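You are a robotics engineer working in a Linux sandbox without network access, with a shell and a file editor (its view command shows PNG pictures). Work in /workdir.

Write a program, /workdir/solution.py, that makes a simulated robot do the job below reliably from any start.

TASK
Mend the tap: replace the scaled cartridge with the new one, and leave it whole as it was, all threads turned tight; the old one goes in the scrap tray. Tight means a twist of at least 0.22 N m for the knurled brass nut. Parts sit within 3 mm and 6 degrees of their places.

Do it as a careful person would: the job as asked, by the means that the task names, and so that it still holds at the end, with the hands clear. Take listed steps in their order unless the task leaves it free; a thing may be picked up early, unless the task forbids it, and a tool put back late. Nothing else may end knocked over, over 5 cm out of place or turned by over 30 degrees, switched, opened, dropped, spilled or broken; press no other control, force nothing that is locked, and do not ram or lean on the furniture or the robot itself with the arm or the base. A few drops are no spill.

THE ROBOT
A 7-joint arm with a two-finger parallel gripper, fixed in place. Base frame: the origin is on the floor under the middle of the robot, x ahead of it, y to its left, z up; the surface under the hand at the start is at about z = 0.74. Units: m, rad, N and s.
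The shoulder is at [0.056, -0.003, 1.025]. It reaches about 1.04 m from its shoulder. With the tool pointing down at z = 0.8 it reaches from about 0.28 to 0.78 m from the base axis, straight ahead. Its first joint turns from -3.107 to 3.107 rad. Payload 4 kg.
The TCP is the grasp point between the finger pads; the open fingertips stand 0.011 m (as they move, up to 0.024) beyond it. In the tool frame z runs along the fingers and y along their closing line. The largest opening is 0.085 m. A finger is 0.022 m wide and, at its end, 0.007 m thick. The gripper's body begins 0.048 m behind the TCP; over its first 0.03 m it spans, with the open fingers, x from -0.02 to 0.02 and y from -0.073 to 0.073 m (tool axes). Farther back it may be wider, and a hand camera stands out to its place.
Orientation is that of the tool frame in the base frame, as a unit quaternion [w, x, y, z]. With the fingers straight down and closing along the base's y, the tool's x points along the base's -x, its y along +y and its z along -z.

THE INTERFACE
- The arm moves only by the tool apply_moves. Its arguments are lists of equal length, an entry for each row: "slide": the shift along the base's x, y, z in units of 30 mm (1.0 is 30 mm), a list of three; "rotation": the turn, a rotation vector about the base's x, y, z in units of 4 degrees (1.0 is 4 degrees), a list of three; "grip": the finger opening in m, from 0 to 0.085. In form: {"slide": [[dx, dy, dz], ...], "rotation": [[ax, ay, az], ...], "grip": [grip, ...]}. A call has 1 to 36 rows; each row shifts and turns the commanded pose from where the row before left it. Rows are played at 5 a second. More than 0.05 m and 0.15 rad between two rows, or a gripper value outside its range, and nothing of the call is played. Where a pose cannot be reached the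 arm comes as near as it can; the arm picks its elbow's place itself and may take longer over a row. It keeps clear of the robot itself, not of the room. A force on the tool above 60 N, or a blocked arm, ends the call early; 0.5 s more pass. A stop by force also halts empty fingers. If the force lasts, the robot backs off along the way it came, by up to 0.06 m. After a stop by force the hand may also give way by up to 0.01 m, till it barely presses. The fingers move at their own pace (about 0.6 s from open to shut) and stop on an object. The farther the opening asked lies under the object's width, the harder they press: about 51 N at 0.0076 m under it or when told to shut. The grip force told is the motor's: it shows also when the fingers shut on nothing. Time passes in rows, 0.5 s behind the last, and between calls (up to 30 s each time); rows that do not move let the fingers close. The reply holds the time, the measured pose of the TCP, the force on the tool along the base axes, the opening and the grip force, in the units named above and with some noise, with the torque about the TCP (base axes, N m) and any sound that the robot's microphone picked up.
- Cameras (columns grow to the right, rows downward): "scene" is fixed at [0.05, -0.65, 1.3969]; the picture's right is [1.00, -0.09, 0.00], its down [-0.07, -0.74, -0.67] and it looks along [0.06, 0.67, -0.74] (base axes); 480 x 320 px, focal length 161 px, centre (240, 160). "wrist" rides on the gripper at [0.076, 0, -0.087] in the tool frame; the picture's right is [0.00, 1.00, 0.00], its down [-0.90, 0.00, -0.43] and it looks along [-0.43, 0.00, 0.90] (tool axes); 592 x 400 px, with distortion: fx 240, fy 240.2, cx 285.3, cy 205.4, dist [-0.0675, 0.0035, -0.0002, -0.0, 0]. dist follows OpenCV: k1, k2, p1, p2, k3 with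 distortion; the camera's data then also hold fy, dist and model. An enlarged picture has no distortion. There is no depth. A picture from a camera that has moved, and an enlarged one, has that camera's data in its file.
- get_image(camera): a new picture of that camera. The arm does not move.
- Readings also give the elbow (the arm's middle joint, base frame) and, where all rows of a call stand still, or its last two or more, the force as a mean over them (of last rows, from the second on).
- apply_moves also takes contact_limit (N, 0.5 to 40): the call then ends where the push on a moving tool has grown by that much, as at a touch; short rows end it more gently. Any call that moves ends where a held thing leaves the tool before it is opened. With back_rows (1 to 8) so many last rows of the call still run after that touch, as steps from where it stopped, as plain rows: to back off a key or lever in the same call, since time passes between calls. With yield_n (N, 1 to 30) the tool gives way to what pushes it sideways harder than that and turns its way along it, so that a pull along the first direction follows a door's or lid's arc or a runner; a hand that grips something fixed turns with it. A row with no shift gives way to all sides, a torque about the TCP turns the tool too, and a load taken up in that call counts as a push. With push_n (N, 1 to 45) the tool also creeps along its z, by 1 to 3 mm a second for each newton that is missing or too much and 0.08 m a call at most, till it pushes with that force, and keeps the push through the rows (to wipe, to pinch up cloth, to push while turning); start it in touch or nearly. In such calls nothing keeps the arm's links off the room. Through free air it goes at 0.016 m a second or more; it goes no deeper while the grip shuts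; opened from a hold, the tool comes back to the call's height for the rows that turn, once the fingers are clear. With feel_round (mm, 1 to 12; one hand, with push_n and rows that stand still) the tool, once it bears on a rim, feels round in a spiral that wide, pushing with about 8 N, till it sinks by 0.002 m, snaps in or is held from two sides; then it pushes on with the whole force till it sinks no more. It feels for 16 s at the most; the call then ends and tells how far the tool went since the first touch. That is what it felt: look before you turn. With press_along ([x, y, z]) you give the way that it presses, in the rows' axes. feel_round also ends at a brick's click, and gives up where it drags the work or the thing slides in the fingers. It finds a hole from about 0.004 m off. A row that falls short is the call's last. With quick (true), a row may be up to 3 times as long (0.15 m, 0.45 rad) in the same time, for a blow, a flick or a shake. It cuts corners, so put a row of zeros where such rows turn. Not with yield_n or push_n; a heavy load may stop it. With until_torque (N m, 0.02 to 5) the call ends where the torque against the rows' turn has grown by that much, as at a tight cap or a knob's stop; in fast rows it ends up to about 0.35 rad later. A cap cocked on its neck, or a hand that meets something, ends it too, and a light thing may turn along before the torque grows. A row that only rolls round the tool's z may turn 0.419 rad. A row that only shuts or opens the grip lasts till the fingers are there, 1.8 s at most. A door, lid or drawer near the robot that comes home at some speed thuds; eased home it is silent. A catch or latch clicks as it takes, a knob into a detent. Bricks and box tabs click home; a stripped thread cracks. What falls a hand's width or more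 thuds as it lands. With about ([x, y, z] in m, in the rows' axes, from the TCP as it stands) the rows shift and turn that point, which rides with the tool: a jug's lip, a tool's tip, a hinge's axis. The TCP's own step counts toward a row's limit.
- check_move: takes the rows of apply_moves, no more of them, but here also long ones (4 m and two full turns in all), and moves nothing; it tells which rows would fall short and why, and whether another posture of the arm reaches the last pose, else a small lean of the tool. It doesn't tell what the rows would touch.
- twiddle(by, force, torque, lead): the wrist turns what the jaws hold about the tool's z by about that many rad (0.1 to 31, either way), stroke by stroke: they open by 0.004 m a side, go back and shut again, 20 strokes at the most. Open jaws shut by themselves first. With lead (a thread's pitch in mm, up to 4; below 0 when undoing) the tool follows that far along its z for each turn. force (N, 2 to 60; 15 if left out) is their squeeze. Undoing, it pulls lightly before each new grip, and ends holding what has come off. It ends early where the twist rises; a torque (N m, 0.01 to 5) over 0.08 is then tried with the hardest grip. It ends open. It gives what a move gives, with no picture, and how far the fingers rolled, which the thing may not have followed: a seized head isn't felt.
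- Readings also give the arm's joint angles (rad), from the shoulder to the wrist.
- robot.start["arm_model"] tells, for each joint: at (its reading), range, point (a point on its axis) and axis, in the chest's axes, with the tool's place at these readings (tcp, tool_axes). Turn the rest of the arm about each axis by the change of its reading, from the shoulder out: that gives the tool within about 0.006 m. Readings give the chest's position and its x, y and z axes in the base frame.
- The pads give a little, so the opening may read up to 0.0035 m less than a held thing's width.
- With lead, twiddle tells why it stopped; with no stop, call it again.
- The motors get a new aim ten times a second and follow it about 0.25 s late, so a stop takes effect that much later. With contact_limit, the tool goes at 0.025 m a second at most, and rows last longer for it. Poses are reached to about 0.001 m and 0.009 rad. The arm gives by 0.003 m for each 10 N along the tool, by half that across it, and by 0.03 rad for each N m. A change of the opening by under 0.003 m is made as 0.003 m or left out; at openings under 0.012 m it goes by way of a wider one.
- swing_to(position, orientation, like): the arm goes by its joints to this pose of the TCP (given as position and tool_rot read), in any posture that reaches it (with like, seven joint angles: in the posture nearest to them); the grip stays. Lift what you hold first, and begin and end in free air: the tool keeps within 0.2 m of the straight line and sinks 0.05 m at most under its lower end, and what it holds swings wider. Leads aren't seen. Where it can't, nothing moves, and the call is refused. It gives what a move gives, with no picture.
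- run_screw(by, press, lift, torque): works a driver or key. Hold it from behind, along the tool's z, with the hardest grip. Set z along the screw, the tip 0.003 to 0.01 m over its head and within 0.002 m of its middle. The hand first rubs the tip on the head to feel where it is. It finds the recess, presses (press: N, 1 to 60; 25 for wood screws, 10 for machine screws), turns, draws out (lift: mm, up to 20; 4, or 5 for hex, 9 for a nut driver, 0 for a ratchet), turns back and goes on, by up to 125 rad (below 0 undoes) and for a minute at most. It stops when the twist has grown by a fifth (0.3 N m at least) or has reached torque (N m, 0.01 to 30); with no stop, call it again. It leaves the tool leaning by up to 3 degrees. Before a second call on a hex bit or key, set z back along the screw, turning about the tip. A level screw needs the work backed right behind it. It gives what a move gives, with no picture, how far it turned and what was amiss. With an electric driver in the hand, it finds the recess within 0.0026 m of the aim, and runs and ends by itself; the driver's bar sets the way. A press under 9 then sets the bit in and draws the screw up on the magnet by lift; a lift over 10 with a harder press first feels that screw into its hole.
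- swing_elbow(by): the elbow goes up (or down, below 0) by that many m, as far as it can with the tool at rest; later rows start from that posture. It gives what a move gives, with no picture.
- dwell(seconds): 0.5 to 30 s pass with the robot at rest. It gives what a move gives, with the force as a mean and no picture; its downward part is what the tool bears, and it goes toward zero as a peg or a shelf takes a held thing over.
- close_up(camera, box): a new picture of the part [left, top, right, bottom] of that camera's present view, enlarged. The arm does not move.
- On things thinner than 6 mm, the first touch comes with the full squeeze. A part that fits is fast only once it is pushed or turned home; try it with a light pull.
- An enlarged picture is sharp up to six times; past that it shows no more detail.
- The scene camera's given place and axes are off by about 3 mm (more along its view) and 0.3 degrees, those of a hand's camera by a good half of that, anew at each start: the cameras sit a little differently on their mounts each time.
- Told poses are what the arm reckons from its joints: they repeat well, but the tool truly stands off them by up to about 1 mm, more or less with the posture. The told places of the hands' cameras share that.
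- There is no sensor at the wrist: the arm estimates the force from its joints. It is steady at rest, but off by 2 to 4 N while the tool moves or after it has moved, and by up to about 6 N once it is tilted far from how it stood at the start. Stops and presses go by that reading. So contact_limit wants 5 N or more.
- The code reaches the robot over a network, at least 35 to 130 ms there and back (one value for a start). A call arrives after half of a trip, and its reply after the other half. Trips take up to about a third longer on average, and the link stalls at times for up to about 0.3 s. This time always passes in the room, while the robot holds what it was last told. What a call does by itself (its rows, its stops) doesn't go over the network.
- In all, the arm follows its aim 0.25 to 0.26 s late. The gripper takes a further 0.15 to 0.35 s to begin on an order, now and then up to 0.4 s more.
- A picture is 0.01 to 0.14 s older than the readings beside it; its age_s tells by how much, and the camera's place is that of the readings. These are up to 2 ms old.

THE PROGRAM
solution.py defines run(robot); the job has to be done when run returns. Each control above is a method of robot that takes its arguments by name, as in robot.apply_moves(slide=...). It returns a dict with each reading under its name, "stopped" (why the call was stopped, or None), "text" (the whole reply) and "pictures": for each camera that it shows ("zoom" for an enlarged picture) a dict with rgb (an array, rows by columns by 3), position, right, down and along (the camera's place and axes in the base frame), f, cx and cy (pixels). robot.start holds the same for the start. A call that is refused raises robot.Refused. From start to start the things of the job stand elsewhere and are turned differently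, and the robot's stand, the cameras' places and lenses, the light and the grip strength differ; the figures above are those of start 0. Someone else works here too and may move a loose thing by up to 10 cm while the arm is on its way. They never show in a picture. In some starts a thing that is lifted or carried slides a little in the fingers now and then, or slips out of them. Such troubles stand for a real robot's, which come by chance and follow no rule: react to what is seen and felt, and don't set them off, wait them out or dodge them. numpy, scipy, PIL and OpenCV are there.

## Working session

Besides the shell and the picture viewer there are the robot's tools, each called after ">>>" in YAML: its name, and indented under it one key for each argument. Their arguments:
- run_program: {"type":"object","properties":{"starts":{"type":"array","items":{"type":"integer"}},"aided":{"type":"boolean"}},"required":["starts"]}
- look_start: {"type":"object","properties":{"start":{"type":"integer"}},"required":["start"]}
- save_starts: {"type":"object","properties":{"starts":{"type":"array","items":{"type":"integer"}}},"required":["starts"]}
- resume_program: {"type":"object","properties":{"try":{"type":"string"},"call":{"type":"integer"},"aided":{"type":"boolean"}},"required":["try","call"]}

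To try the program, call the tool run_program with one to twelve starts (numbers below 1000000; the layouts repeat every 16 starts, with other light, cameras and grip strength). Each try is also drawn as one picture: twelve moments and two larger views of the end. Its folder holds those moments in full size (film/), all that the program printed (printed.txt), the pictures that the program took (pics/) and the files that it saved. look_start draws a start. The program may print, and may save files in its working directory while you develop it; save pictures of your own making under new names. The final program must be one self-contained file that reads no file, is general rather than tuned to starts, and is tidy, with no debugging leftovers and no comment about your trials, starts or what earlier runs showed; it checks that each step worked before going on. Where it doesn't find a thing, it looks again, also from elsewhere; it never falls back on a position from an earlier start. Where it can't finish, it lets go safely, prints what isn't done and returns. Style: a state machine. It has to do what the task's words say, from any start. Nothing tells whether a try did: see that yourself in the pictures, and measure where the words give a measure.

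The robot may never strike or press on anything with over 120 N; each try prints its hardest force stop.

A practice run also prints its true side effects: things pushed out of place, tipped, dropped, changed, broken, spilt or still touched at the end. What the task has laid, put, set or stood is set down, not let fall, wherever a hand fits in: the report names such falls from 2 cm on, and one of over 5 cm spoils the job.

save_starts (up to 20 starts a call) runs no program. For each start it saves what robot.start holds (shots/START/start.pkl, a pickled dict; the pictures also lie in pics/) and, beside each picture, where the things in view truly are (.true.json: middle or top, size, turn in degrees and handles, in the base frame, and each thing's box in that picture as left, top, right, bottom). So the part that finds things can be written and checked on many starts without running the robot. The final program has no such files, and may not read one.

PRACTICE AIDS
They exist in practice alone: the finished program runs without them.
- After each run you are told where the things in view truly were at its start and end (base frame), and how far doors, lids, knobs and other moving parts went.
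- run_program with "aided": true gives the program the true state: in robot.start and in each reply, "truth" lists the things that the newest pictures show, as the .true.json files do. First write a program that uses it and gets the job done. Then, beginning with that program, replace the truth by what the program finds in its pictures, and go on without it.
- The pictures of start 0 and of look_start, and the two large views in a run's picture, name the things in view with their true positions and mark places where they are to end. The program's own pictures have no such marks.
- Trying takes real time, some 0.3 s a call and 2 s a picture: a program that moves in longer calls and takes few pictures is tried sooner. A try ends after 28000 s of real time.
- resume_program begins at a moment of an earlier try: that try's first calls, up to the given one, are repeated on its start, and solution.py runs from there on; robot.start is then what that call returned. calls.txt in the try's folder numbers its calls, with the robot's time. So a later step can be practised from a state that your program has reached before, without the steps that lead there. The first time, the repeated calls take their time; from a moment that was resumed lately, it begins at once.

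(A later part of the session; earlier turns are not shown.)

```bash
cd /workdir && cat src/g_job.py
```

```text
# ---------------------------------------------------------------------------- the job

PULL_LEAN = 42 * DEG    # keeps the wrist near the shoulder, which then has strength to spare
TIGHT = 0.65            # N m on the nut, with a margin over what the task asks
SURE = 0.42             # share of an outline that has to lie on edges
LIKELY = 0.3            # the share that will do where nothing else has edges
CERTAIN = 0.53          # and the share that it takes with the tap's edges right behind
HIGH = BENCH + 0.25     # the TCP's height at which it clears the tap whatever hangs on either
PATIENCE = 12           # setbacks for each part


def level(hand, z):
    return frame(at_height(hand[:3, 3], z), hand[:3, :3])


def backed(hand, distance):
    return hand @ frame(-UP * distance)


class Job:
    """The state machine. A state does one thing, checks it, and returns the state that follows."""

    def __init__(self, robot):
        self.arm = Arm(robot)
        self.eyes = Eyes(robot, self.arm)
        parts = tap_parts()
        self.lever, self.dome, self.ring, self.nut, self.old, self.new = parts
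        self.bench = Bench(parts, self.arm)
        covers = [self.lever, self.dome, self.ring, self.nut]
        self.steps = ([(part, "bench") for part in covers] + [(self.old, "tray"), (self.new, "tap")]
                      + [(part, "tap") for part in reversed(covers)])
        self.part, self.goal = self.steps[0]
        self.setbacks = dict.fromkeys(parts, 0)
        self.second_go = False  # the part has been driven home once in vain
        self.undone = 0.0       # how far the nut has been turned back
        self.failed_grips = []
        self.reference = []     # views of the bench as it was at first

    def run(self):
        state = self.survey
        while state is not None and self.setbacks[self.part] < PATIENCE:
            try:
                state = state()
            except (Trouble, self.arm.robot.Refused) as trouble:
                print(f"{self.part.name}, {state.__name__}: {trouble}")
                self.setbacks[self.part] += 1
                state = self.recover
        if self.steps:
            self.give_up()

    # ------------------------------------------------------------------ getting about

    def cruise_height(self):
        """The TCP's height at which the fingers and what they hold pass over the tap."""
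        if self.part.place in ("lost", "fallen"):
            return HIGH
        hang = 0.026
        if self.arm.held is not None:
            hang = max(hang, self.arm.position[2] - self.foot()[2])
        return self.bench.tap_top() + 0.012 + hang

    def aloft(self, hand):
        return level(hand, self.cruise_height())

    def rise(self, height=0.0):
        height = max(height, self.cruise_height())
        if self.arm.position[2] < height - 3 * MM:
            self.arm.move(self.arm.drawn_in(level(self.arm.aim, height)), step=0.01)

    def travel(self, hand):
        self.rise()
        self.arm.move(self.aloft(hand))

    def ahead(self, radius, lean=0.0, swing=0.0):
        """A pose of the hand at this radius, on its present bearing or swung off it."""
        yaw = self.arm.inward(self.arm.position) + swing
        return hand_at(self.arm.shoulder - heading(yaw) * radius, yaw, lean)

    def hover(self, point, aside=0.0):
        """Brings the camera over a point; for a far one the hand stays back, and leans."""
        yaw, radius = self.arm.inward(point), self.arm.radius(point)
        back = radius - np.clip(radius - self.eyes.offset, 0.3, 0.65)
        self.travel(hand_at(point + heading(yaw) * back + heading(yaw + math.pi / 2) * aside,
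                            yaw, np.clip(3 * (radius - 0.73), 0, 45 * DEG)))

    def set_elbow(self, out):
        """Changes the arm's posture over the bench, with an empty hand that hardly leans."""
        if not self.arm.elbow_is(out):
            self.travel(self.ahead(0.6, 12 * DEG))
            self.arm.swing_elbow(out)

    def regroup(self):
        """Takes the empty hand up high, and the arm into its plain posture."""
        self.rise(HIGH)
        self.arm.square_up(level(self.ahead(0.5), HIGH + 0.02))

    # ------------------------------------------------------------------ finding things

    def lookouts(self):
        """Views of the bench: from here, from the fixed camera, then from high up all round."""
        yield self.eyes.wide()
        yield self.eyes.scene()
        for hand in [self.ahead(0.55, 25 * DEG, swing * DEG) for swing in (0, 30, -30, 60, -60)]:
            self.rise(HIGH)
            self.arm.move(level(hand, HIGH + 0.06))
            yield self.eyes.wide()

    def look_round(self):
        """Views to all sides from high over the tap, always from the same poses."""
        axis, views = at_height(self.bench.tap[:3, 3], HIGH), []
        self.rise(HIGH)
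        for swing in (110, 0, -110):
            self.arm.move(self.arm.drawn_in(hand_at(axis, self.arm.inward(axis) + swing * DEG)))
            views.append(self.eyes.wide())
        return views

    def mask_known(self, views, but=None):
        for view in views:
            view.posts = self.bench.posts(but) + [0, 0, 0.008, 0.006]
        return views

    def find_tray(self, views=()):
        for view in itertools.chain(views, self.lookouts()):
            for middle, sides, yaw in self.eyes.blobs(view, "red", TRAY_RIM, 0.07, 0.19, 0.03):
                if np.abs(sides - TRAY_SIZE).max() < 0.025:
                    self.bench.tray = upright(at_height(middle, BENCH + TRAY_FLOOR), yaw)
                    return
        raise Trouble("the scrap tray is not to be seen")

    def sight(self, part, point):
        """Whether the part stands upright on the bench near a point."""
        near = upright(at_height(point, BENCH), 0.0 if part.pose is None else yaw_of(part.pose))
        self.hover(near[:3, 3])
        view = self.eyes.close(near[:3, 3] + UP * part.height / 2, max(0.06, part.length + 0.015))
        pose, share = find_standing(view, part, near, 25)
        if share > SURE:
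            part.place, part.pose = "bench", pose
        return share > SURE

    def study(self, part, place):
        """The part's pose if it lies near this place, whichever way round."""
        for _ in range(2):
            views = []
            for aside in (-0.08, 0.0, 0.08):
                self.hover(place, aside)
                views.append(self.eyes.close(place, 0.08 + 0.55 * part.length))
                views[-1].posts = self.bench.posts(part)
            seat = self.bench.seat(part)
            hints = [seat, shifted(seat, UP * part.entry * MM)] * (flat(place - seat[:3, 3]) < 0.05)
            pose, share = find_fallen(views, part, place, hints, self.bench.bears)
            place, before = carry(pose, UP * part.height / 2), place
            if not self.bench.is_open(place):
                return None
            if share > 0.6 or np.linalg.norm(place - before) < 0.025:
                break
        return pose if share > (LIKELY if self.bench.is_alone(part, pose) else SURE) else None

    def suspects(self, part):
        """Places where a loose part may be, the likeliest first."""
        axis, low = self.bench.tap[:3, 3], BENCH + 0.025
        on_tap = at_height(axis, self.bench.tap_top() - 0.015)
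        if part.pose is not None:
            last = part.pose[:3, 3]
            yield on_tap if flat(last - axis) < 0.02 else at_height(last, low)
        if part.place == "lost":
            changes = find_changes(self.reference, self.mask_known(self.look_round(), part), axis)
            yield from (at_height(place, low) for place in changes[:4])
            yield from (on_tap, at_height(axis, BENCH + 0.075))
        known = self.bench.posts(part)[:, :2]
        sizes = min(part.radius, part.height), part.radius + part.length + part.height + 0.02
        for view in self.lookouts():
            blobs = self.eyes.blobs(view, part.colour, min(part.height / 2, 0.025), *sizes)
            places = [at_height(middle, low) for middle, _, _ in blobs
                      if cdist([middle[:2]], known).min() > 0.025]
            yield from sorted(places, key=lambda place: flat(place - axis))[:3]

    def find_loose(self, part):
        """Looks for a part that is not in the hand, and notes how it lies if it is found."""
        if part.pose is not None:
            if part.place == "bench" and self.sight(part, part.pose[:3, 3]):
                return True
            part.place = "lost"
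        studied = []
        for place in self.suspects(part):
            if (not self.bench.is_open(place)
                    or any(np.linalg.norm(place - other) < 0.03 for other in studied)):
                continue
            studied.append(place)
            pose = self.study(part, place)
            if pose is None:
                continue
            stands = tilt_of(pose) < 15 * DEG and abs(pose[2, 3] - BENCH) < 0.011
            if not (stands and self.sight(part, pose[:3, 3])):
                part.place, part.pose = "tap" if self.bench.seats(part, pose) else "fallen", pose
            return True
        return False

    # ------------------------------------------------------------------ holding a part

    def open_for(self, part):
        self.arm.fingers(part.width * MM + 0.026)

    def close_on(self, part):
        """Takes the part in the usual way; the pads bring it square between them."""
        if not self.arm.grasp(part.pose, part.width * MM):
            part.place = "lost"
            raise Trouble("the fingers have not got it")
        hand = hand_at(self.arm.position, *hand_angles(self.arm.pose)[:2])
        self.arm.held = np.linalg.inv(hand) @ part.pose
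        self.arm.held[1, 3] = 0

    def let_go(self, place):
        part = self.part
        part.place, part.pose, self.arm.held = place, self.arm.pose @ self.arm.held, None
        self.open_for(part)

    def check_hold(self):
        """Makes sure that the part is held, and from an upright hand sees whether it has slid."""
        part, arm = self.part, self.arm
        if not arm.holds:
            raise Trouble("it is no longer in the fingers")
        if part.place == "fallen" or lean_of(arm.pose) > 15 * DEG:
            return
        view = self.eyes.close(carry(arm.pose @ arm.held, UP * min(part.height / 2, 0.03)), 0.04)
        for slack in ((4, 6), (12, 30)):
            pose, share = find_held(view, part, view.tool @ arm.held, slack)
            if share > CERTAIN:
                arm.held = np.linalg.inv(view.tool) @ pose
                return

    def foot(self):
        return carry(self.arm.pose, self.arm.held[:3, 3])

    def hand_for(self, pose):
        """The hand's pose that has the held part at this pose."""
        return pose @ np.linalg.inv(self.arm.held)

    def facing(self, point, rest=np.eye(4)):
        """The turn of the held part at a point with which the camera faces the robot."""
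        return self.arm.inward(point) - hand_angles(self.hand_for(rest))[0]

    def present(self, pose, height):
        """Holds the part at some height over a pose."""
        self.arm.move(shifted(self.hand_for(pose), UP * height), step=0.015)

    def free_pose(self, rest=np.eye(4), retreat=0.0):
        """A pose for the held part at a free spot, where it is easy to take again. rest is how it
        is to rest there, and retreat how far the hand will draw back."""
        part, arm, bench = self.part, self.arm, self.bench
        centres, radii = hand_spheres(WIDE_OPEN)
        plain = part.place == "hand"
        for most, spot in itertools.product((0, 30, 180) if plain else (180,), bench.spots()):
            usual = self.facing(spot, rest)
            if plain and part.lines:
                usual = arm.inward(spot) + math.pi * part.keyed
            for swing in sorted(range(-most, most + 1, 15), key=abs):
                standing = upright(spot, usual + swing * DEG)
                hand = self.hand_for(standing @ rest)
                back = backed(hand, retreat)
                path = [self.aloft(hand), hand, back, self.aloft(back)]
                if not all(map(arm.reaches, path)):
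                    continue
                again = plain_grip(part, standing, arm.inward(spot))
                spheres = carry_each(np.array([hand, back, again]), centres)
                posts = part.posts(standing)
                if (bench.room(spheres, radii, part).min() > 0.025
                        and bench.room_from_clutter(spheres, radii).min() > 0
                        and bench.room(posts[:, [0, 1, 3]] * [1, 1, 0], posts[:, 2], part) > 0.025
                        and arm.gets_through(path)):
                    bench.used.append(spot)
                    return standing @ rest
        raise Trouble("there is no room for it")

    def bring_over(self, pose):
        self.travel(self.hand_for(pose))
        self.present(pose, 0.035)
        self.check_hold()
        self.present(pose, 0.02)

    def set_down(self, pose):
        """Lowers the held part onto a surface, by touch."""
        self.bring_over(pose)
        if not self.arm.touch_down(0.035) or abs(self.foot()[2] - pose[2, 3]) > 0.012:
            raise Trouble("it has not come down where it should")
        self.arm.unload()

    # ------------------------------------------------------------------ states: looking

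    def survey(self):
        """Finds the tap by its wooden block."""
        self.arm.square_up(hand_at(self.arm.position, self.arm.inward(self.arm.position)))
        for view in self.lookouts():
            for middle, _, _ in self.eyes.blobs(view, "wood", BLOCK_TOP * MM, 0.06, 0.2, 0.05):
                self.hover(middle)
                for near, _, yaw in self.eyes.blobs(self.eyes.wide(), "wood", BLOCK_TOP * MM,
                                                    0.06, 0.2, 0.05):
                    if flat(near - middle) < 0.06:
                        pose, share = find_block(self.eyes.close(near, 0.12), near, yaw)
                        if share > SURE:
                            self.bench.tap = upright(at_height(pose[:3, 3], BENCH), yaw_of(pose))
                            return self.measure_tap
        raise Trouble("the tap is not to be seen")

    def measure_tap(self):
        """Looks at the tap from all sides, for its axis, its front and the camera's mount."""
        axis, views = self.bench.tap[:3, 3], []
        for swing in (-110, 0, 110):
            self.travel(hand_at(axis, self.arm.inward(axis) + swing * DEG))
            views.append(self.eyes.close(axis + UP * 0.02, 0.1))
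        self.hover(axis)
        views.append(self.eyes.close(axis + UP * 0.02, 0.13))
        pose, share = self.eyes.calibrate(views, self.bench.tap)
        if share < 0.6:
            raise Trouble("the tap's block does not look as it should")
        handle = find_yaw(views[-1], self.lever, shifted(pose, UP * self.lever.seat * MM))
        flip = math.pi * (abs(wrap(yaw_of(handle) - yaw_of(pose))) > math.pi / 2)
< truncated lines 319-335 >
..."
        part = self.part
        self.rise()
        self.set_elbow(out=False)
        self.open_for(part)
        if not self.find_loose(part):
            self.setbacks[part] += 3
            if self.goal != "tap":
                part.place = "tap"
            raise Trouble("it is not to be seen")
        if part.place == "tap":
            return self.next_step
        if (self.goal == "tray" and self.setbacks[part] > PATIENCE / 2
                and self.bench.in_tray(carry(part.pose, UP * part.height / 2))):
            part.place = "tray"
            return self.step_done
        if part.place == "fallen" or self.choose_yaw(part) is None:
            return self.take_fallen
        return self.step_done if self.goal == "bench" else self.pick

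    # ------------------------------------------------------------------ states: sequence

    def next_step(self):
        if not self.steps:
            return self.withdraw
        self.part, self.goal = self.steps[0]
        if self.part.place != "tap":
            return self.locate
        if self.goal != "tap":
            return self.grip_fitted
        return self.screw_on if self.part is self.nut else self.press_home

    def put_away(self):
        """The state that takes the held part off the hand, other than by fitting it."""
        if self.part.place == "fallen":
            return self.stand_up
        return self.scrap if self.goal == "tray" else self.park

    def step_done(self):
        self.rise()
        self.steps.pop(0)
        self.second_go = False
        return self.next_step

    def withdraw(self):
        self.rise()
        self.arm.fingers(WIDE_OPEN)
        self.arm.move(level(self.ahead(0.42), HIGH + 0.05))

    # ------------------------------------------------------------------ states: taking apart

    def grip_fitted(self):
        part = self.part
        risen = min(self.undone / (2 * math.pi) * THREAD_PITCH, part.entry) * (part is self.nut)
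        part.pose = shifted(self.bench.seat(part), UP * risen * MM)
        yaw = yaw_of(self.bench.tap) if part.lines else self.arm.inward(part.pose[:3, 3])
        hand = plain_grip(part, part.pose, yaw, PULL_LEAN * part.tight)
        self.set_elbow(out=part.tight)
        self.open_for(part)
        self.travel(hand)
        self.arm.move(hand, step=0.008, contact_limit=12)
        if part is self.nut:
            return self.unscrew if self.undone else self.centre_on_nut
        self.close_on(part)
        return self.pull_off

    def centre_on_nut(self):
        """Takes the tap's axis from the nut, seen from where the camera will see the held parts."""
        nut, arm = self.nut, self.arm
        view = self.eyes.close(nut.pose[:3, 3] + UP * nut.height / 2, 0.04)
        pose, share = refine([view], nut, nut.pose, [1.5, 1.5, 1, 0.01, 0.01, 0.01],
                             windows=(2, 1.2, 0.8, 0.5, 0.4, 0.3))
        if share > SURE:
            self.bench.tap[:2, 3] = nut.pose[:2, 3] = pose[:2, 3]
            arm.move(frame(at_height(pose[:3, 3], arm.aim[2, 3]), arm.aim[:3, :3]))
        return self.unscrew

    def pull_off(self):
        """Pulls straight up, harder and harder, till the part follows."""
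        arm, start = self.arm, self.arm.position
        while arm.position[2] - start[2] < (self.part.entry + 5) * MM:
            if arm.aim[2, 3] - arm.position[2] > 0.03 or not arm.shift(UP * 0.004, rest=1):
                raise Trouble("it does not come off")
        return self.lift_off

    def unscrew(self):
        """Undoes the nut; whenever the turning stops, a light pull tells whether it is free."""
        nut, arm = self.nut, self.arm
        for _ in range(8):
            gently = {"torque": 0.4} if self.undone > math.pi else {}
            text = arm.call("twiddle", by=-2 * math.pi, force=30, lead=-THREAD_PITCH, **gently)
            self.undone -= arm.reading["fingers rolled"]
            if "stopped" in text or self.undone > 7 * math.pi:
                nut.pose = shifted(self.bench.seat(nut), UP * nut.entry * MM)
                self.close_on(nut)
                start = arm.position
                arm.shift(UP * 0.005, rest=2)
                if arm.position[2] - start[2] > 3.5 * MM:
                    return self.lift_off
                arm.unload()
        raise Trouble("it does not come off")

    def lift_off(self):
        self.part.place = "hand"
        self.rise()
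        self.check_hold()
        return self.put_away()

    def park(self):
        """Stands the held part on the bench."""
        self.set_down(self.free_pose())
        self.let_go("bench")
        part = self.part
        part.pose = upright(at_height(part.pose[:3, 3], BENCH), yaw_of(part.pose))
        return self.step_done if self.goal == "bench" else self.locate

    def scrap(self):
        """Stands the old cartridge in the tray, and sees that the tray is still round it."""
        def in_tray():
            middle = self.bench.tray[:3, 3]
            return upright(middle, self.facing(middle))

        hand = self.hand_for(in_tray())
        self.travel(shifted(hand, heading(hand_angles(hand)[0]) * 0.06))
        self.find_tray()
        self.set_down(in_tray())
        self.let_go("tray")
        self.rise()
        self.set_elbow(out=False)
        self.hover(self.bench.tray[:3, 3])
        self.find_tray()
        if not self.bench.in_tray(self.part.pose[:3, 3]):
            self.part.place = "bench"
            raise Trouble("it has missed the tray")
        return self.step_done

    # ------------------------------------------------------------------ states: putting together

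    def choose_yaw(self, part):
        """The yaw for the usual grip on a part that stands on the bench, if any has room."""
        if part.lines:
            usual, step = yaw_of(part.pose) + math.pi * part.keyed, 90 if part.keyed else 180
        else:
            usual, step = self.arm.inward(part.pose[:3, 3]), 15
        centres, radii = hand_spheres(part.width * MM, part.width * MM + 0.026)
        options = []
        for yaw in usual + np.arange(0, 360, step) * DEG:
            hand = plain_grip(part, part.pose, yaw)
            room = self.bench.room(carry(hand, centres), radii, part)
            if room > 3 * MM and all(self.arm.reaches(level(hand, z)) for z in (
                    hand[2, 3], self.cruise_height() + part.hold * MM / 2)):
                options.append((min(room / 0.004, 3) - 0.1 * abs(wrap(yaw - usual)), yaw))
        return max(options)[1] if options else None

    def pick(self):
        """Takes a part that stands on the bench, with a last look just over it."""
        part, arm = self.part, self.arm
        yaw = self.choose_yaw(part)
        hand = plain_grip(part, part.pose, yaw)
        self.travel(hand)
        arm.move(shifted(hand, UP * (part.height - part.hold * MM + 0.012)), step=0.015)
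        view = self.eyes.close(part.pose[:3, 3] + UP * part.height / 2, 0.045)
        spin = 2 * bool(part.lines) + 0.01
        pose, share = refine([view], part, part.pose, [2, 2, 0.3, 0.01, 0.01, spin],
                             windows=(2, 1.2, 0.8, 0.5, 0.4))
        if share < SURE or not looks_right([view], part, pose):
            raise Trouble("it is no longer where it was")
        part.pose = pose
        arm.move(plain_grip(part, pose, yaw), step=0.004, contact_limit=8)
        self.close_on(part)
        part.place = "hand"
        arm.shift(UP * 0.02, step=0.005)
        self.check_hold()
        return self.fit if self.goal == "tap" else self.put_away()

    def fit(self):
        """Lowers the held part into or over the tap, feeling for the way if it catches."""
        part, arm = self.part, self.arm
        seat = self.bench.seat(part)
        if part is self.nut or not part.lines and abs(arm.twist(self.hand_for(seat))) > 35 * DEG:
            seat = upright(seat[:3, 3], self.facing(seat[:3, 3]))
        hand = self.hand_for(seat)
        if lean_of(hand) > 12 * DEG or abs(arm.twist(hand)) > 125 * DEG:
            self.setbacks[part] += 1
            return self.park
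        clear = self.bench.tap_top() + 0.005 - seat[2, 3]
        self.travel(hand)
        self.check_hold()
        self.present(seat, clear)
        arm.trim(self.hand_for(seat))
        arm.sounds = ""
        arm.touch_down(clear + 0.008)
        for feels in itertools.count():
            if self.foot()[2] - seat[2, 3] < (part.entry + 2.5) * MM:
                break
            if feels == 2:
                raise Trouble("it does not go on")
            self.feel_round()
        if part.keyed:
            self.push(30, until=lambda: self.foot()[2] < seat[2, 3] + 0.5 * MM)
        arm.unload()
        self.let_go("tap")
        return self.next_step

    def feel_round(self):
        self.arm.call("apply_moves", slide=[[0, 0, 0]] * 3, rotation=[[0, 0, 0]] * 3,
                      grip=[self.arm.opening] * 3, push_n=10, feel_round=3, press_along=[0, 0, -1])

    def push(self, most, until):
        """Presses down harder and harder, up to a force or till something has happened, and eases
        off straight up."""
        arm = self.arm
        while not until() and arm.force[2] < most and arm.position[2] - arm.aim[2, 3] < 0.045:
            if not arm.shift(-UP * 0.003, step=0.0015, rest=1):
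                break
        arm.shift(UP * (arm.position[2] - arm.aim[2, 3]), step=0.004)

    def come_over(self, hand):
        """Brings the open hand to a pose on the tap's axis: directly if it is there already."""
        if flat(self.arm.position - hand[:3, 3]) > 0.01:
            self.travel(hand)
        self.arm.move(level(self.arm.aim, hand[2, 3]), step=0.008, contact_limit=12)
        self.arm.move(hand, step=0.003)

    def screw_on(self):
        nut, arm = self.nut, self.arm
        entry = shifted(self.bench.seat(nut), UP * nut.entry * MM)
        self.come_over(plain_grip(nut, entry, arm.inward(entry[:3, 3])))
        self.undone = 0.0
        for _ in range(7):
            text = arm.call("twiddle", by=2 * math.pi, force=30, lead=THREAD_PITCH, torque=TIGHT)
            arm.opening = arm.gap
            if "rose to the torque" in text and abs(arm.reading["fingers rolled"]) < 0.3:
                return self.press_home
        raise Trouble("it does not get tight")

    def press_home(self):
        """Bears on the part's top with the fingertips: to make it click, and to feel its height."""
        part, arm = self.part, self.arm
        clicks = part in (self.dome, self.lever)
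        top = self.bench.seat(part)[:3, 3] + UP * (part.height + fingertip(part.crown * MM))
        over = hand_at(top + UP * 0.012, arm.inward(top))
        self.come_over(over)
        arm.fingers(part.crown * MM)
        arm.touch_down(0.018)
        if part.tight:
            self.push(52 if clicks else 25, until=lambda: clicks and arm.clicked)
        proud = arm.position[2] - top[2]
        arm.move(over, step=0.004)
        if abs(proud) > 2.5 * MM or clicks and not arm.clicked:
            raise Trouble(f"it is not home ({proud / MM:.1f} mm)")
        return self.step_done

    # ------------------------------------------------------------------ states: when it goes wrong

    def recover(self):
        """Gets the hand clear, and goes on from where the part now is."""
        part, arm = self.part, self.arm
        arm.unload()
        if not self.reference:
            self.rise(HIGH)
            return self.survey
        if arm.holds and part.place != "tap":
            self.rise()
            return self.put_away()
        if arm.held is not None and not arm.holds:
            part.place, part.pose = "lost", arm.pose @ arm.held
        arm.held = None
        arm.fingers(max(arm.opening, part.width * MM + 0.026))
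        self.regroup()
        if part.place == "tap" and self.goal == "tap":
            if self.second_go:
                self.steps.insert(0, (part, "bench"))
            self.second_go = not self.second_go
        return self.next_step

    def take_fallen(self):
        """Takes a part that has fallen over, or stands where the usual grip cannot get at it."""
        part, arm = self.part, self.arm
        part.place = "fallen"
        self.setbacks[part] += 1
        for hand, width in fallen_grips(part, self.bench):
            before = backed(hand, 0.04)
            path = [self.aloft(before), before, hand, self.aloft(hand)]
            if (all(np.abs(hand - other).max() > 0.3 for other in self.failed_grips)
                    and all(map(arm.reaches, path)) and arm.gets_through(path)):
                break
        else:
            self.failed_grips.clear()
            raise Trouble("the hand cannot get at it")
        self.failed_grips.append(hand)
        arm.fingers(width + PLAY)
        self.travel(before)
        arm.move(shifted(before, UP * 0.05), step=0.015)
        arm.move(before, step=0.005, contact_limit=10)
        arm.move(hand, step=0.004, contact_limit=10)
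        if not arm.grasp(part.pose, width):
            raise Trouble("the fingers have not got it")
        self.failed_grips.clear()
        self.rise()
        return self.stand_up

    def stand_up(self):
        """Sets the part down so nearly upright that it tips onto its foot, or else on its side."""
        part, arm = self.part, self.arm
        (up,), (roll,) = nearest_upright(part, np.linalg.inv(arm.held)[None], arm.width)
        hinge = np.cross(heading(math.atan2(up[1], up[0])), UP)
        rest = frame(-UP * (part.skin @ up).min(), turn(hinge * math.acos(up[2])))
        pose = self.free_pose(rest, RETREAT)
        if roll > 0:
            hand, skin = self.hand_for(pose), carry(pose, part.skin)
            spoke = carry(hand, pad_middle(arm.width)) - skin[skin[:, 2].argmin()]
            end = hand[:3, 3] + turn(pose[:3, :3] @ hinge * -roll) @ spoke - spoke
            self.bring_over(pose)
            arm.touch_down(arm.position[2] - end[2])
            arm.press_to(end, most=25)
        else:
            self.set_down(pose)
        part.place, part.pose, arm.held = "lost", arm.pose @ arm.held, None
        arm.fingers(arm.width + RELEASE)
        arm.shift(-arm.aim[:3, 2] * RETREAT, step=0.006)
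        self.regroup()
        return self.locate

    def give_up(self):
        """Sets down what the hand holds, gets clear, and tells what is left undone."""
        print("Not done:", ", ".join(f"{part.name} to the {goal}" for part, goal in self.steps))
        with contextlib.suppress(Trouble, self.arm.robot.Refused):
            self.arm.unload()
            if self.arm.holds and self.part.place != "tap":
                self.put_away()()
        with contextlib.suppress(Trouble, self.arm.robot.Refused):
            if self.arm.holds and self.part.place != "tap":
                self.arm.touch_down(0.3)
            self.arm.held = None
            self.arm.fingers(WIDE_OPEN)
            self.regroup()


def run(robot):
    Job(robot).run()
```

```bash
cd /workdir && cat runs/045_start147/printed.txt | tail -40; echo ----; tail -40 runs/045_start147/trace.txt
```

```text
    v07_fallen_new near [ 549. -395.  765.] (551.5 -392.8 739.7) y0.1 t0.2 0.72 
nut, pick: it is no longer where it was
    v23_fallen_nut near [ 408. -301.  774.] (423.7 -300.9 740.4) y102.9 t1.2 0.82 
lever, press_home: it is not home (0.8 mm)
END 870s 400 calls; steps left 0
----
    v23_fallen_nut near [ 408. -301.  774.] (423.7 -300.9 740.4) y102.9 t1.2 0.82 
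    v24_stand_nut (423.6 -300.6 740.2) y124.5 t0.0 0.88 
pick nut #243 520s
    v25_held_nut (424.7 -300.4 760.5) y124.4 t0.3 d -0.0 -0.3 -0.3 0.70 
fit nut #252 532s
    v26_held_nut (382.4 -451.9 900.5) y169.4 t0.3 d 0.0 0.1 -0.1 0.75 
screw_on nut #265 554s
     #271 stopped: the twist at the wrist rose to the torque asked for Fz -0.4
     #272 stopped: the twist at the wrist rose to the torque asked for Fz -0.6
press_home nut #272 683s
locate limit ring #278 694s
    v27_stand_limit (196.8 -412.8 740.1) y118.2 t0.0 0.90 
pick limit ring #282 698s
    v28_held_limit (195.9 -412.7 760.3) y118.1 t0.2 d 0.3 -0.3 -0.2 0.80 
fit limit ring #291 710s
    v29_held_limit (381.0 -453.0 897.0) y135.0 t0.2 d 0.1 0.0 -0.2 0.73 
press_home limit ring #305 730s
locate dome #311 739s
    v30_stand_dome (563.5 -172.6 739.9) y170.7 t0.0 1.00 
pick dome #315 745s
    v31_held_dome (562.2 -173.7 759.7) y170.6 t0.1 d 0.0 -0.3 -0.3 0.89 
fit dome #324 757s
    v32_held_dome (380.6 -453.5 900.2) y135.4 t0.2 d 0.0 -0.1 0.0 0.94 
press_home dome #335 778s
     #344 heard: snap Fz 20.4
locate lever #347 796s
    v33_stand_lever (517.3 -283.2 740.1) y149.3 t0.0 0.67 
pick lever #351 801s
    v34_held_lever (516.2 -284.4 760.2) y148.0 t0.2 d -0.3 -0.3 -0.1 0.71 
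fit lever #360 813s
    v35_held_lever (380.2 -454.1 901.0) y135.3 t0.2 d 0.1 -0.0 -0.0 0.74 
press_home lever #370 828s
     #380 heard: snap Fz 26.6
     #381 heard: pop Fz -0.2
lever, press_home: it is not home (0.8 mm)
recover lever #382 845s
press_home lever #386 851s
     #396 heard: snap Fz 25.7
withdraw  #398 866s
END 870s 400 calls; steps left 0
```

```bash
cd /workdir && cat runs/045_start146/printed.txt | tail -40; echo ----; cat runs/045_start146/trace.txt | tail -70; cat src/b_arm.py
```

```text
    v07_fallen_new near [ 555. -562.  765.] (564.6 -566.9 739.5) y0.1 t0.3 0.67 
    grasp True w 35.0 gap 38.1 twist 1 lean 15 roll 0 pinch [ 1. -1. 20.]
    set down #169 (380.3 -371.6 740.0) y130.8 t0.0 r 0.49 twist -90 lean 15 roll 0
    release 
    v18_fallen_new near [ 378. -372.  765.] (378.5 -373.5 741.6) y0.0 t0.4 0.58 
feel new cartridge [0.0, 0.0013, -0.0064]
END 870s 392 calls; steps left 0
----
     #80 out of reach, approached as far as the arm can: row 1 Fz -0.2
    v09_held_limit (453.4 -524.5 898.7) y134.9 t0.3 d 0.8 0.3 -0.3 0.79 
park limit ring #89 151s
    set down #90 (284.3 -387.6 740.0) y128.3 t0.0 r 0.45 twist 0 lean -0 roll -0
    v10_held_limit (285.1 -387.6 774.9) y128.2 t0.2 d 0.2 0.0 -0.3 0.78 
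grip_fitted nut #99 168s
unscrew nut #106 178s
     #110 stopped: the twist at the wrist rose to the torque asked for Fz 0.8
    tap (453.1 -524.2 740.0) y134.9 t0.0
    v11_held_nut (453.0 -524.3 898.8) y135.0 t1.2 d 0.1 0.3 0.2 0.70 
park nut #115 338s
    set down #116 (572.3 -307.6 740.0) y154.8 t0.0 r 0.60 twist 0 lean -2 roll 0
    v12_held_nut (572.4 -307.9 776.0) y155.0 t0.3 d -0.1 -0.0 0.1 0.74 
grip_fitted old cartridge #125 355s
scrap old cartridge #140 376s
    set down #142 (263.6 -653.1 744.0) y-72.5 t0.0 r 0.68 twist 0 lean 42 roll 0
     #151 out of reach, approached as far as the arm can: row 1 Fz 0.8
locate new cartridge #153 395s
    v13_stand_new (564.5 -566.9 740.1) y-137.0 t0.0 0.70 
take_fallen new cartridge #158 402s
    grasp True w 35.0 gap 38.1 twist 1 lean 15 roll 0 pinch [ 1. -1. 20.]
stand_up new cartridge #168 427s
    set down #169 (380.3 -371.6 740.0) y130.8 t0.0 r 0.49 twist -90 lean 15 roll 0
    release 
locate new cartridge #179 452s
    v18_fallen_new near [ 378. -372.  765.] (378.5 -373.5 741.6) y0.0 t0.4 0.58 
    v19_stand_new (378.4 -373.6 740.3) y131.0 t0.0 0.93 
pick new cartridge #192 468s
    v20_held_new (378.7 -372.3 761.5) y131.5 t0.7 d 0.8 0.9 -0.0 0.81 
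fit new cartridge #201 480s
    v21_held_new (453.5 -525.5 850.8) y-45.4 t0.2 d 0.0 -0.2 0.1 0.72 
     #214 the tool went since the first touch: [0.0, 0.0013, -0.0064] Fz -0.1
     #214 stopped in row 3: it sank and bears again, or is held from two sides; the commanded pose is now the measured one Fz -0.1
feel new cartridge [0.0, 0.0013, -0.0064]
press_home new cartridge #226 519s
locate nut #239 540s
    v22_stand_nut (571.1 -307.7 740.3) y155.0 t0.0 0.82 
pick nut #243 545s
    v23_held_nut (570.7 -308.0 760.5) y155.0 t0.3 d 0.2 0.3 -0.1 0.79 
fit nut #252 556s
    v24_held_nut (452.5 -524.3 900.1) y133.0 t0.2 d 0.1 0.1 -0.0 0.76 
screw_on nut #266 579s
     #272 stopped: the twist at the wrist rose to the torque asked for Fz 0.5
press_home nut #272 695s
locate limit ring #278 704s
    v25_stand_limit (284.7 -388.7 740.1) y128.2 t0.0 0.89 
pick limit ring #282 710s
    v26_held_limit (285.0 -389.3 760.3) y128.3 t0.2 d -0.0 0.3 -0.5 0.79 
fit limit ring #291 721s
    v27_held_limit (452.7 -523.8 897.9) y135.1 t0.2 d 0.1 0.0 -0.2 0.78 
press_home limit ring #300 737s
locate dome #306 745s
    v28_stand_dome (269.7 -500.6 739.8) y120.4 t0.0 1.00 
pick dome #310 750s
    v29_held_dome (269.3 -500.8 760.0) y120.4 t0.2 d 0.2 0.3 -0.5 0.83 
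fit dome #319 763s
    v30_held_dome (453.2 -524.2 900.3) y134.8 t0.2 d 0.0 0.0 -0.1 0.86 
press_home dome #333 786s
     #343 heard: snap Fz 21.6
     #344 stopped in row 5: the held thing left the tool; the commanded pose is now the measured one Fz 0.9
locate lever #346 806s
    v31_stand_lever (461.6 -357.6 740.2) y139.4 t0.0 0.69 
pick lever #350 811s
    v32_held_lever (461.3 -357.8 759.4) y138.0 t0.1 d 0.3 0.3 0.2 0.65 
fit lever #359 823s
    v33_held_lever (453.8 -524.1 899.1) y134.9 t0.3 d 0.1 0.0 -0.1 0.76 
press_home lever #373 842s
     #388 heard: snap Fz 41.0
withdraw  #390 866s
END 870s 392 calls; steps left 0


# ---------------------------------------------------------------------------- the arm

SQUEEZE = 0.009         # under a part's width: the full grip, but no snap if the part slips
PAD_GIVE = 0.0035


class Arm:
    """Moves the hand from pose to pose, and keeps track of its aim and of what it holds."""

    def __init__(self, robot):
        self.robot = robot
        self.reading = robot.start
        self.opening = WIDE_OPEN
        self.sounds = ""
        self.held = None    # pose of the held part in the tool frame
        self.width = 0.0    # and its width between the pads
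        model = robot.start["arm_model"]
        joints = np.array(model["point"]) + robot.start["chest position"]
        self.shoulder = at_height(joints[0], joints[1][2])
        self.upper, self.fore = (np.linalg.norm(joints[k + 2] - joints[k]) for k in (1, 3))
        self.span = self.upper + self.fore - 0.008
        self.hand_length = np.linalg.norm(np.subtract(model["tcp"], model["point"][5]))
        self.aim = self.pose

    @property
    def pose(self):
        w, x, y, z = self.reading["tool_rot"]
        return frame(self.reading["position"], Rotation.from_quat([x, y, z, w]).as_matrix())

    @property
    def position(self):
        return np.array(self.reading["position"])

    @property
    def force(self):
        return np.array(self.reading["ft_force"])

    @property
    def gap(self):
        return self.reading["finger_gap"]

    @property
    def holds(self):
        return self.held is not None and self.gap > self.width - PAD_GIVE

    @property
    def clicked(self):
        """Whether a part has been heard to snap home, and not to pop out since."""
        return self.sounds.rfind("snap") > self.sounds.rfind("pop")

    def inward(self, point):
        """The yaw at which the camera faces the robot, and the wrist is in mid-range."""
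        return math.atan2(point[1] - self.shoulder[1], point[0] - self.shoulder[0]) + math.pi

    def twist(self, hand):
        """How far the wrist is turned from mid-range at this pose."""
        return wrap(hand_angles(hand)[0] - self.inward(hand[:3, 3]))

    def radius(self, point):
        return flat(np.asarray(point)[:2] - self.shoulder[:2])

    def wrist(self, hand):
        """Where the wrist is, from the shoulder."""
        return carry(hand, -UP * self.hand_length) - self.shoulder

    def reaches(self, hand):
        """Whether the arm gets the hand to this pose, with its elbow on top."""
        wrist = self.wrist(hand)
        way = np.linalg.norm(wrist)
        if not 0.32 < way < self.span or flat(wrist) < 0.22:
            return False
        slope = (math.asin(wrist[2] / way)
                 - math.acos((way ** 2 + self.fore ** 2 - self.upper ** 2) / (2 * way * self.fore)))
        forearm = at_height(wrist / flat(wrist) * math.cos(slope), math.sin(slope))
        return forearm @ hand[:3, 2] > math.cos(112 * DEG) and abs(self.twist(hand)) < 160 * DEG

    def drawn_in(self, hand):
        """The pose, brought as far towards the robot as the arm's length asks."""
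        wrist = self.wrist(hand)
        beyond = flat(wrist) - math.sqrt(self.span ** 2 - wrist[2] ** 2)
        return shifted(hand, at_height(wrist, 0) / flat(wrist) * -max(beyond, 0))

    def call(self, control, **arguments):
        """Runs one of the robot's own routines, which leaves the aim where the hand is."""
        self.take(getattr(self.robot, control)(**arguments))
        self.aim = self.pose
        return self.reading["text"]

    def take(self, reading):
        self.reading = reading
        self.sounds += "".join(s for s in reading["text"].splitlines() if s.startswith("heard"))

    def settle(self):
        self.take(self.robot.dwell(seconds=0.6))

    def rows(self, path):
        steps = list(zip(path, path[1:]))
        return dict(slide=[((b[:3, 3] - a[:3, 3]) / 0.03).tolist() for a, b in steps],
                    rotation=[(Rotation.from_matrix(b[:3, :3] @ a[:3, :3].T).as_rotvec()
                               / (4 * DEG)).tolist() for a, b in steps],
                    grip=[self.opening] * len(steps))

    def play(self, poses, **options):
        """Sends the aim through these poses, one a row. Tells whether all rows ran."""
        for first in range(0, len(poses), 36):
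            path = [self.aim] + poses[first:first + 36]
            self.take(self.robot.apply_moves(**self.rows(path), **options))
            text = self.reading["text"]
            if not self.reading["stopped"] and "out of reach" not in text:
                self.aim = path[-1]
                continue
            way = path[-1][:3, 3] - path[0][:3, 3]
            if "on the row's line" in text and np.linalg.norm(way) > 0:
                share = (self.position - path[0][:3, 3]) @ way / (way @ way)
                self.aim = shifted(path[0], share * way)
            else:
                self.aim = self.pose
            if "left the tool" in text and self.held is not None:
                raise Trouble("the part has slipped out of the fingers")
            return False
        return True

    def way(self, start, end, step, swing=0.12):
        """Poses from one to another, in a straight line and without winding the wrist up."""
        joints = self.reading["joint angles"]
        wound = joints[6] + joints[4] * math.cos(joints[5]) if start is self.aim else 0.0
        first, last = hand_angles(start), hand_angles(end)
        for angles, pose, twist in ((first, start, wound), (last, end, 0.0)):
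            middle = self.inward(pose[:3, 3]) + twist
            angles[0] = middle + wrap(angles[0] - middle)
        line = end[:3, 3] - start[:3, 3]
        rows = math.ceil(max(1, np.linalg.norm(line) / step, np.abs(last - first).sum() / swing))
        return [hand_at(start[:3, 3] + share * line, *(first + share * (last - first)))
                for share in np.arange(1, rows + 1) / rows]

    def gets_through(self, poses):
        """Whether the arm, from how it stands, can go through these poses one after the other."""
        path = [self.aim]
        for pose in poses:
            path += self.way(path[-1], pose, 0.12, 0.4)
        return (len(path) < 38
                and "every row is in reach" in self.robot.check_move(**self.rows(path))["text"])

    def move(self, hand, step=0.03, **options):
        """Moves through free air, and makes sure that the hand has arrived."""
        for _ in range(3):
            ran = self.play(self.way(self.aim, hand, step), **options)
            if not ran and "force" in (self.reading["stopped"] or ""):
                raise Trouble("the hand has met something")
            askew = Rotation.from_matrix(self.pose[:3, :3] @ hand[:3, :3].T).magnitude()
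            if np.linalg.norm(self.position - hand[:3, 3]) < 3 * MM and askew < 1.5 * DEG:
                return
            self.aim = self.pose
        raise Trouble("the hand cannot get to where it has to go")

    def trim(self, hand):
        """Sets the aim off a pose by as much as the hand falls short of it."""
        for _ in range(3):
            self.settle()
            short = hand[:3, 3] - self.position
            if flat(short) < 0.35 * MM:
                return
            self.shift(at_height(short, 0))

    def shift(self, way, step=0.002, rest=0, **options):
        """Shifts the aim in a straight line, whatever the hand is up against."""
        rows = max(1, math.ceil(np.linalg.norm(way) / step))
        poses = [shifted(self.aim, np.multiply(way, (k + 1) / rows)) for k in range(rows)]
        return self.play(poses + poses[-1:] * rest, **options)

    def fingers(self, opening):
        self.opening = min(opening, WIDE_OPEN)
        self.shift(np.zeros(3), rest=1)

    def grasp(self, pose, width):
        """Shuts the fingers on a part at this pose; their opening tells whether they have it."""
        self.fingers(max(0.0, width - SQUEEZE))
        if -PAD_GIVE < self.gap - width < 0.005:
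            self.held, self.width = np.linalg.inv(self.pose) @ pose, width
        return self.holds

    def touch_down(self, depth):
        """Lowers the hand till it bears on something; tells whether it did."""
        return not self.shift(-UP * depth, contact_limit=6)

    def press_to(self, point, most):
        """Takes the hand to a point against what holds it back, with at most this force."""
        for _ in range(12):
            short = point - self.position
            if np.linalg.norm(short) < 0.8 * MM or np.linalg.norm(self.force) > most:
                break
            self.shift(short * min(1, 0.005 / np.linalg.norm(short)), step=0.001, rest=1)
        self.unload()

    def unload(self):
        """Takes the aim back to where the hand is, so that it neither pushes nor pulls."""
        self.shift(self.position - self.aim[:3, 3], step=0.004)

    def square_up(self, hand):
        """Swings the hand to a pose, and the arm into its plain posture with the elbow on top."""
        x, y, z, w = Rotation.from_matrix(hand[:3, :3]).as_quat()
        self.call("swing_to", position=hand[:3, 3].tolist(), orientation=[w, x, y, z],
                  like=[wrap(self.inward(hand[:3, 3]) - math.pi), 0.2, 0, 1.4, 0, 1.5, 0])

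    def elbow_is(self, out):
        """With the elbow out to the side the arm pulls hardest; otherwise the elbow is on top."""
        swung = abs(self.reading["joint angles"][2])
        return swung > 1.1 if out else swung < 0.45

    def swing_elbow(self, out):
        for _ in range(8):
            if not self.elbow_is(out):
                self.call("swing_elbow", by=-0.035 if out else 0.3)
```

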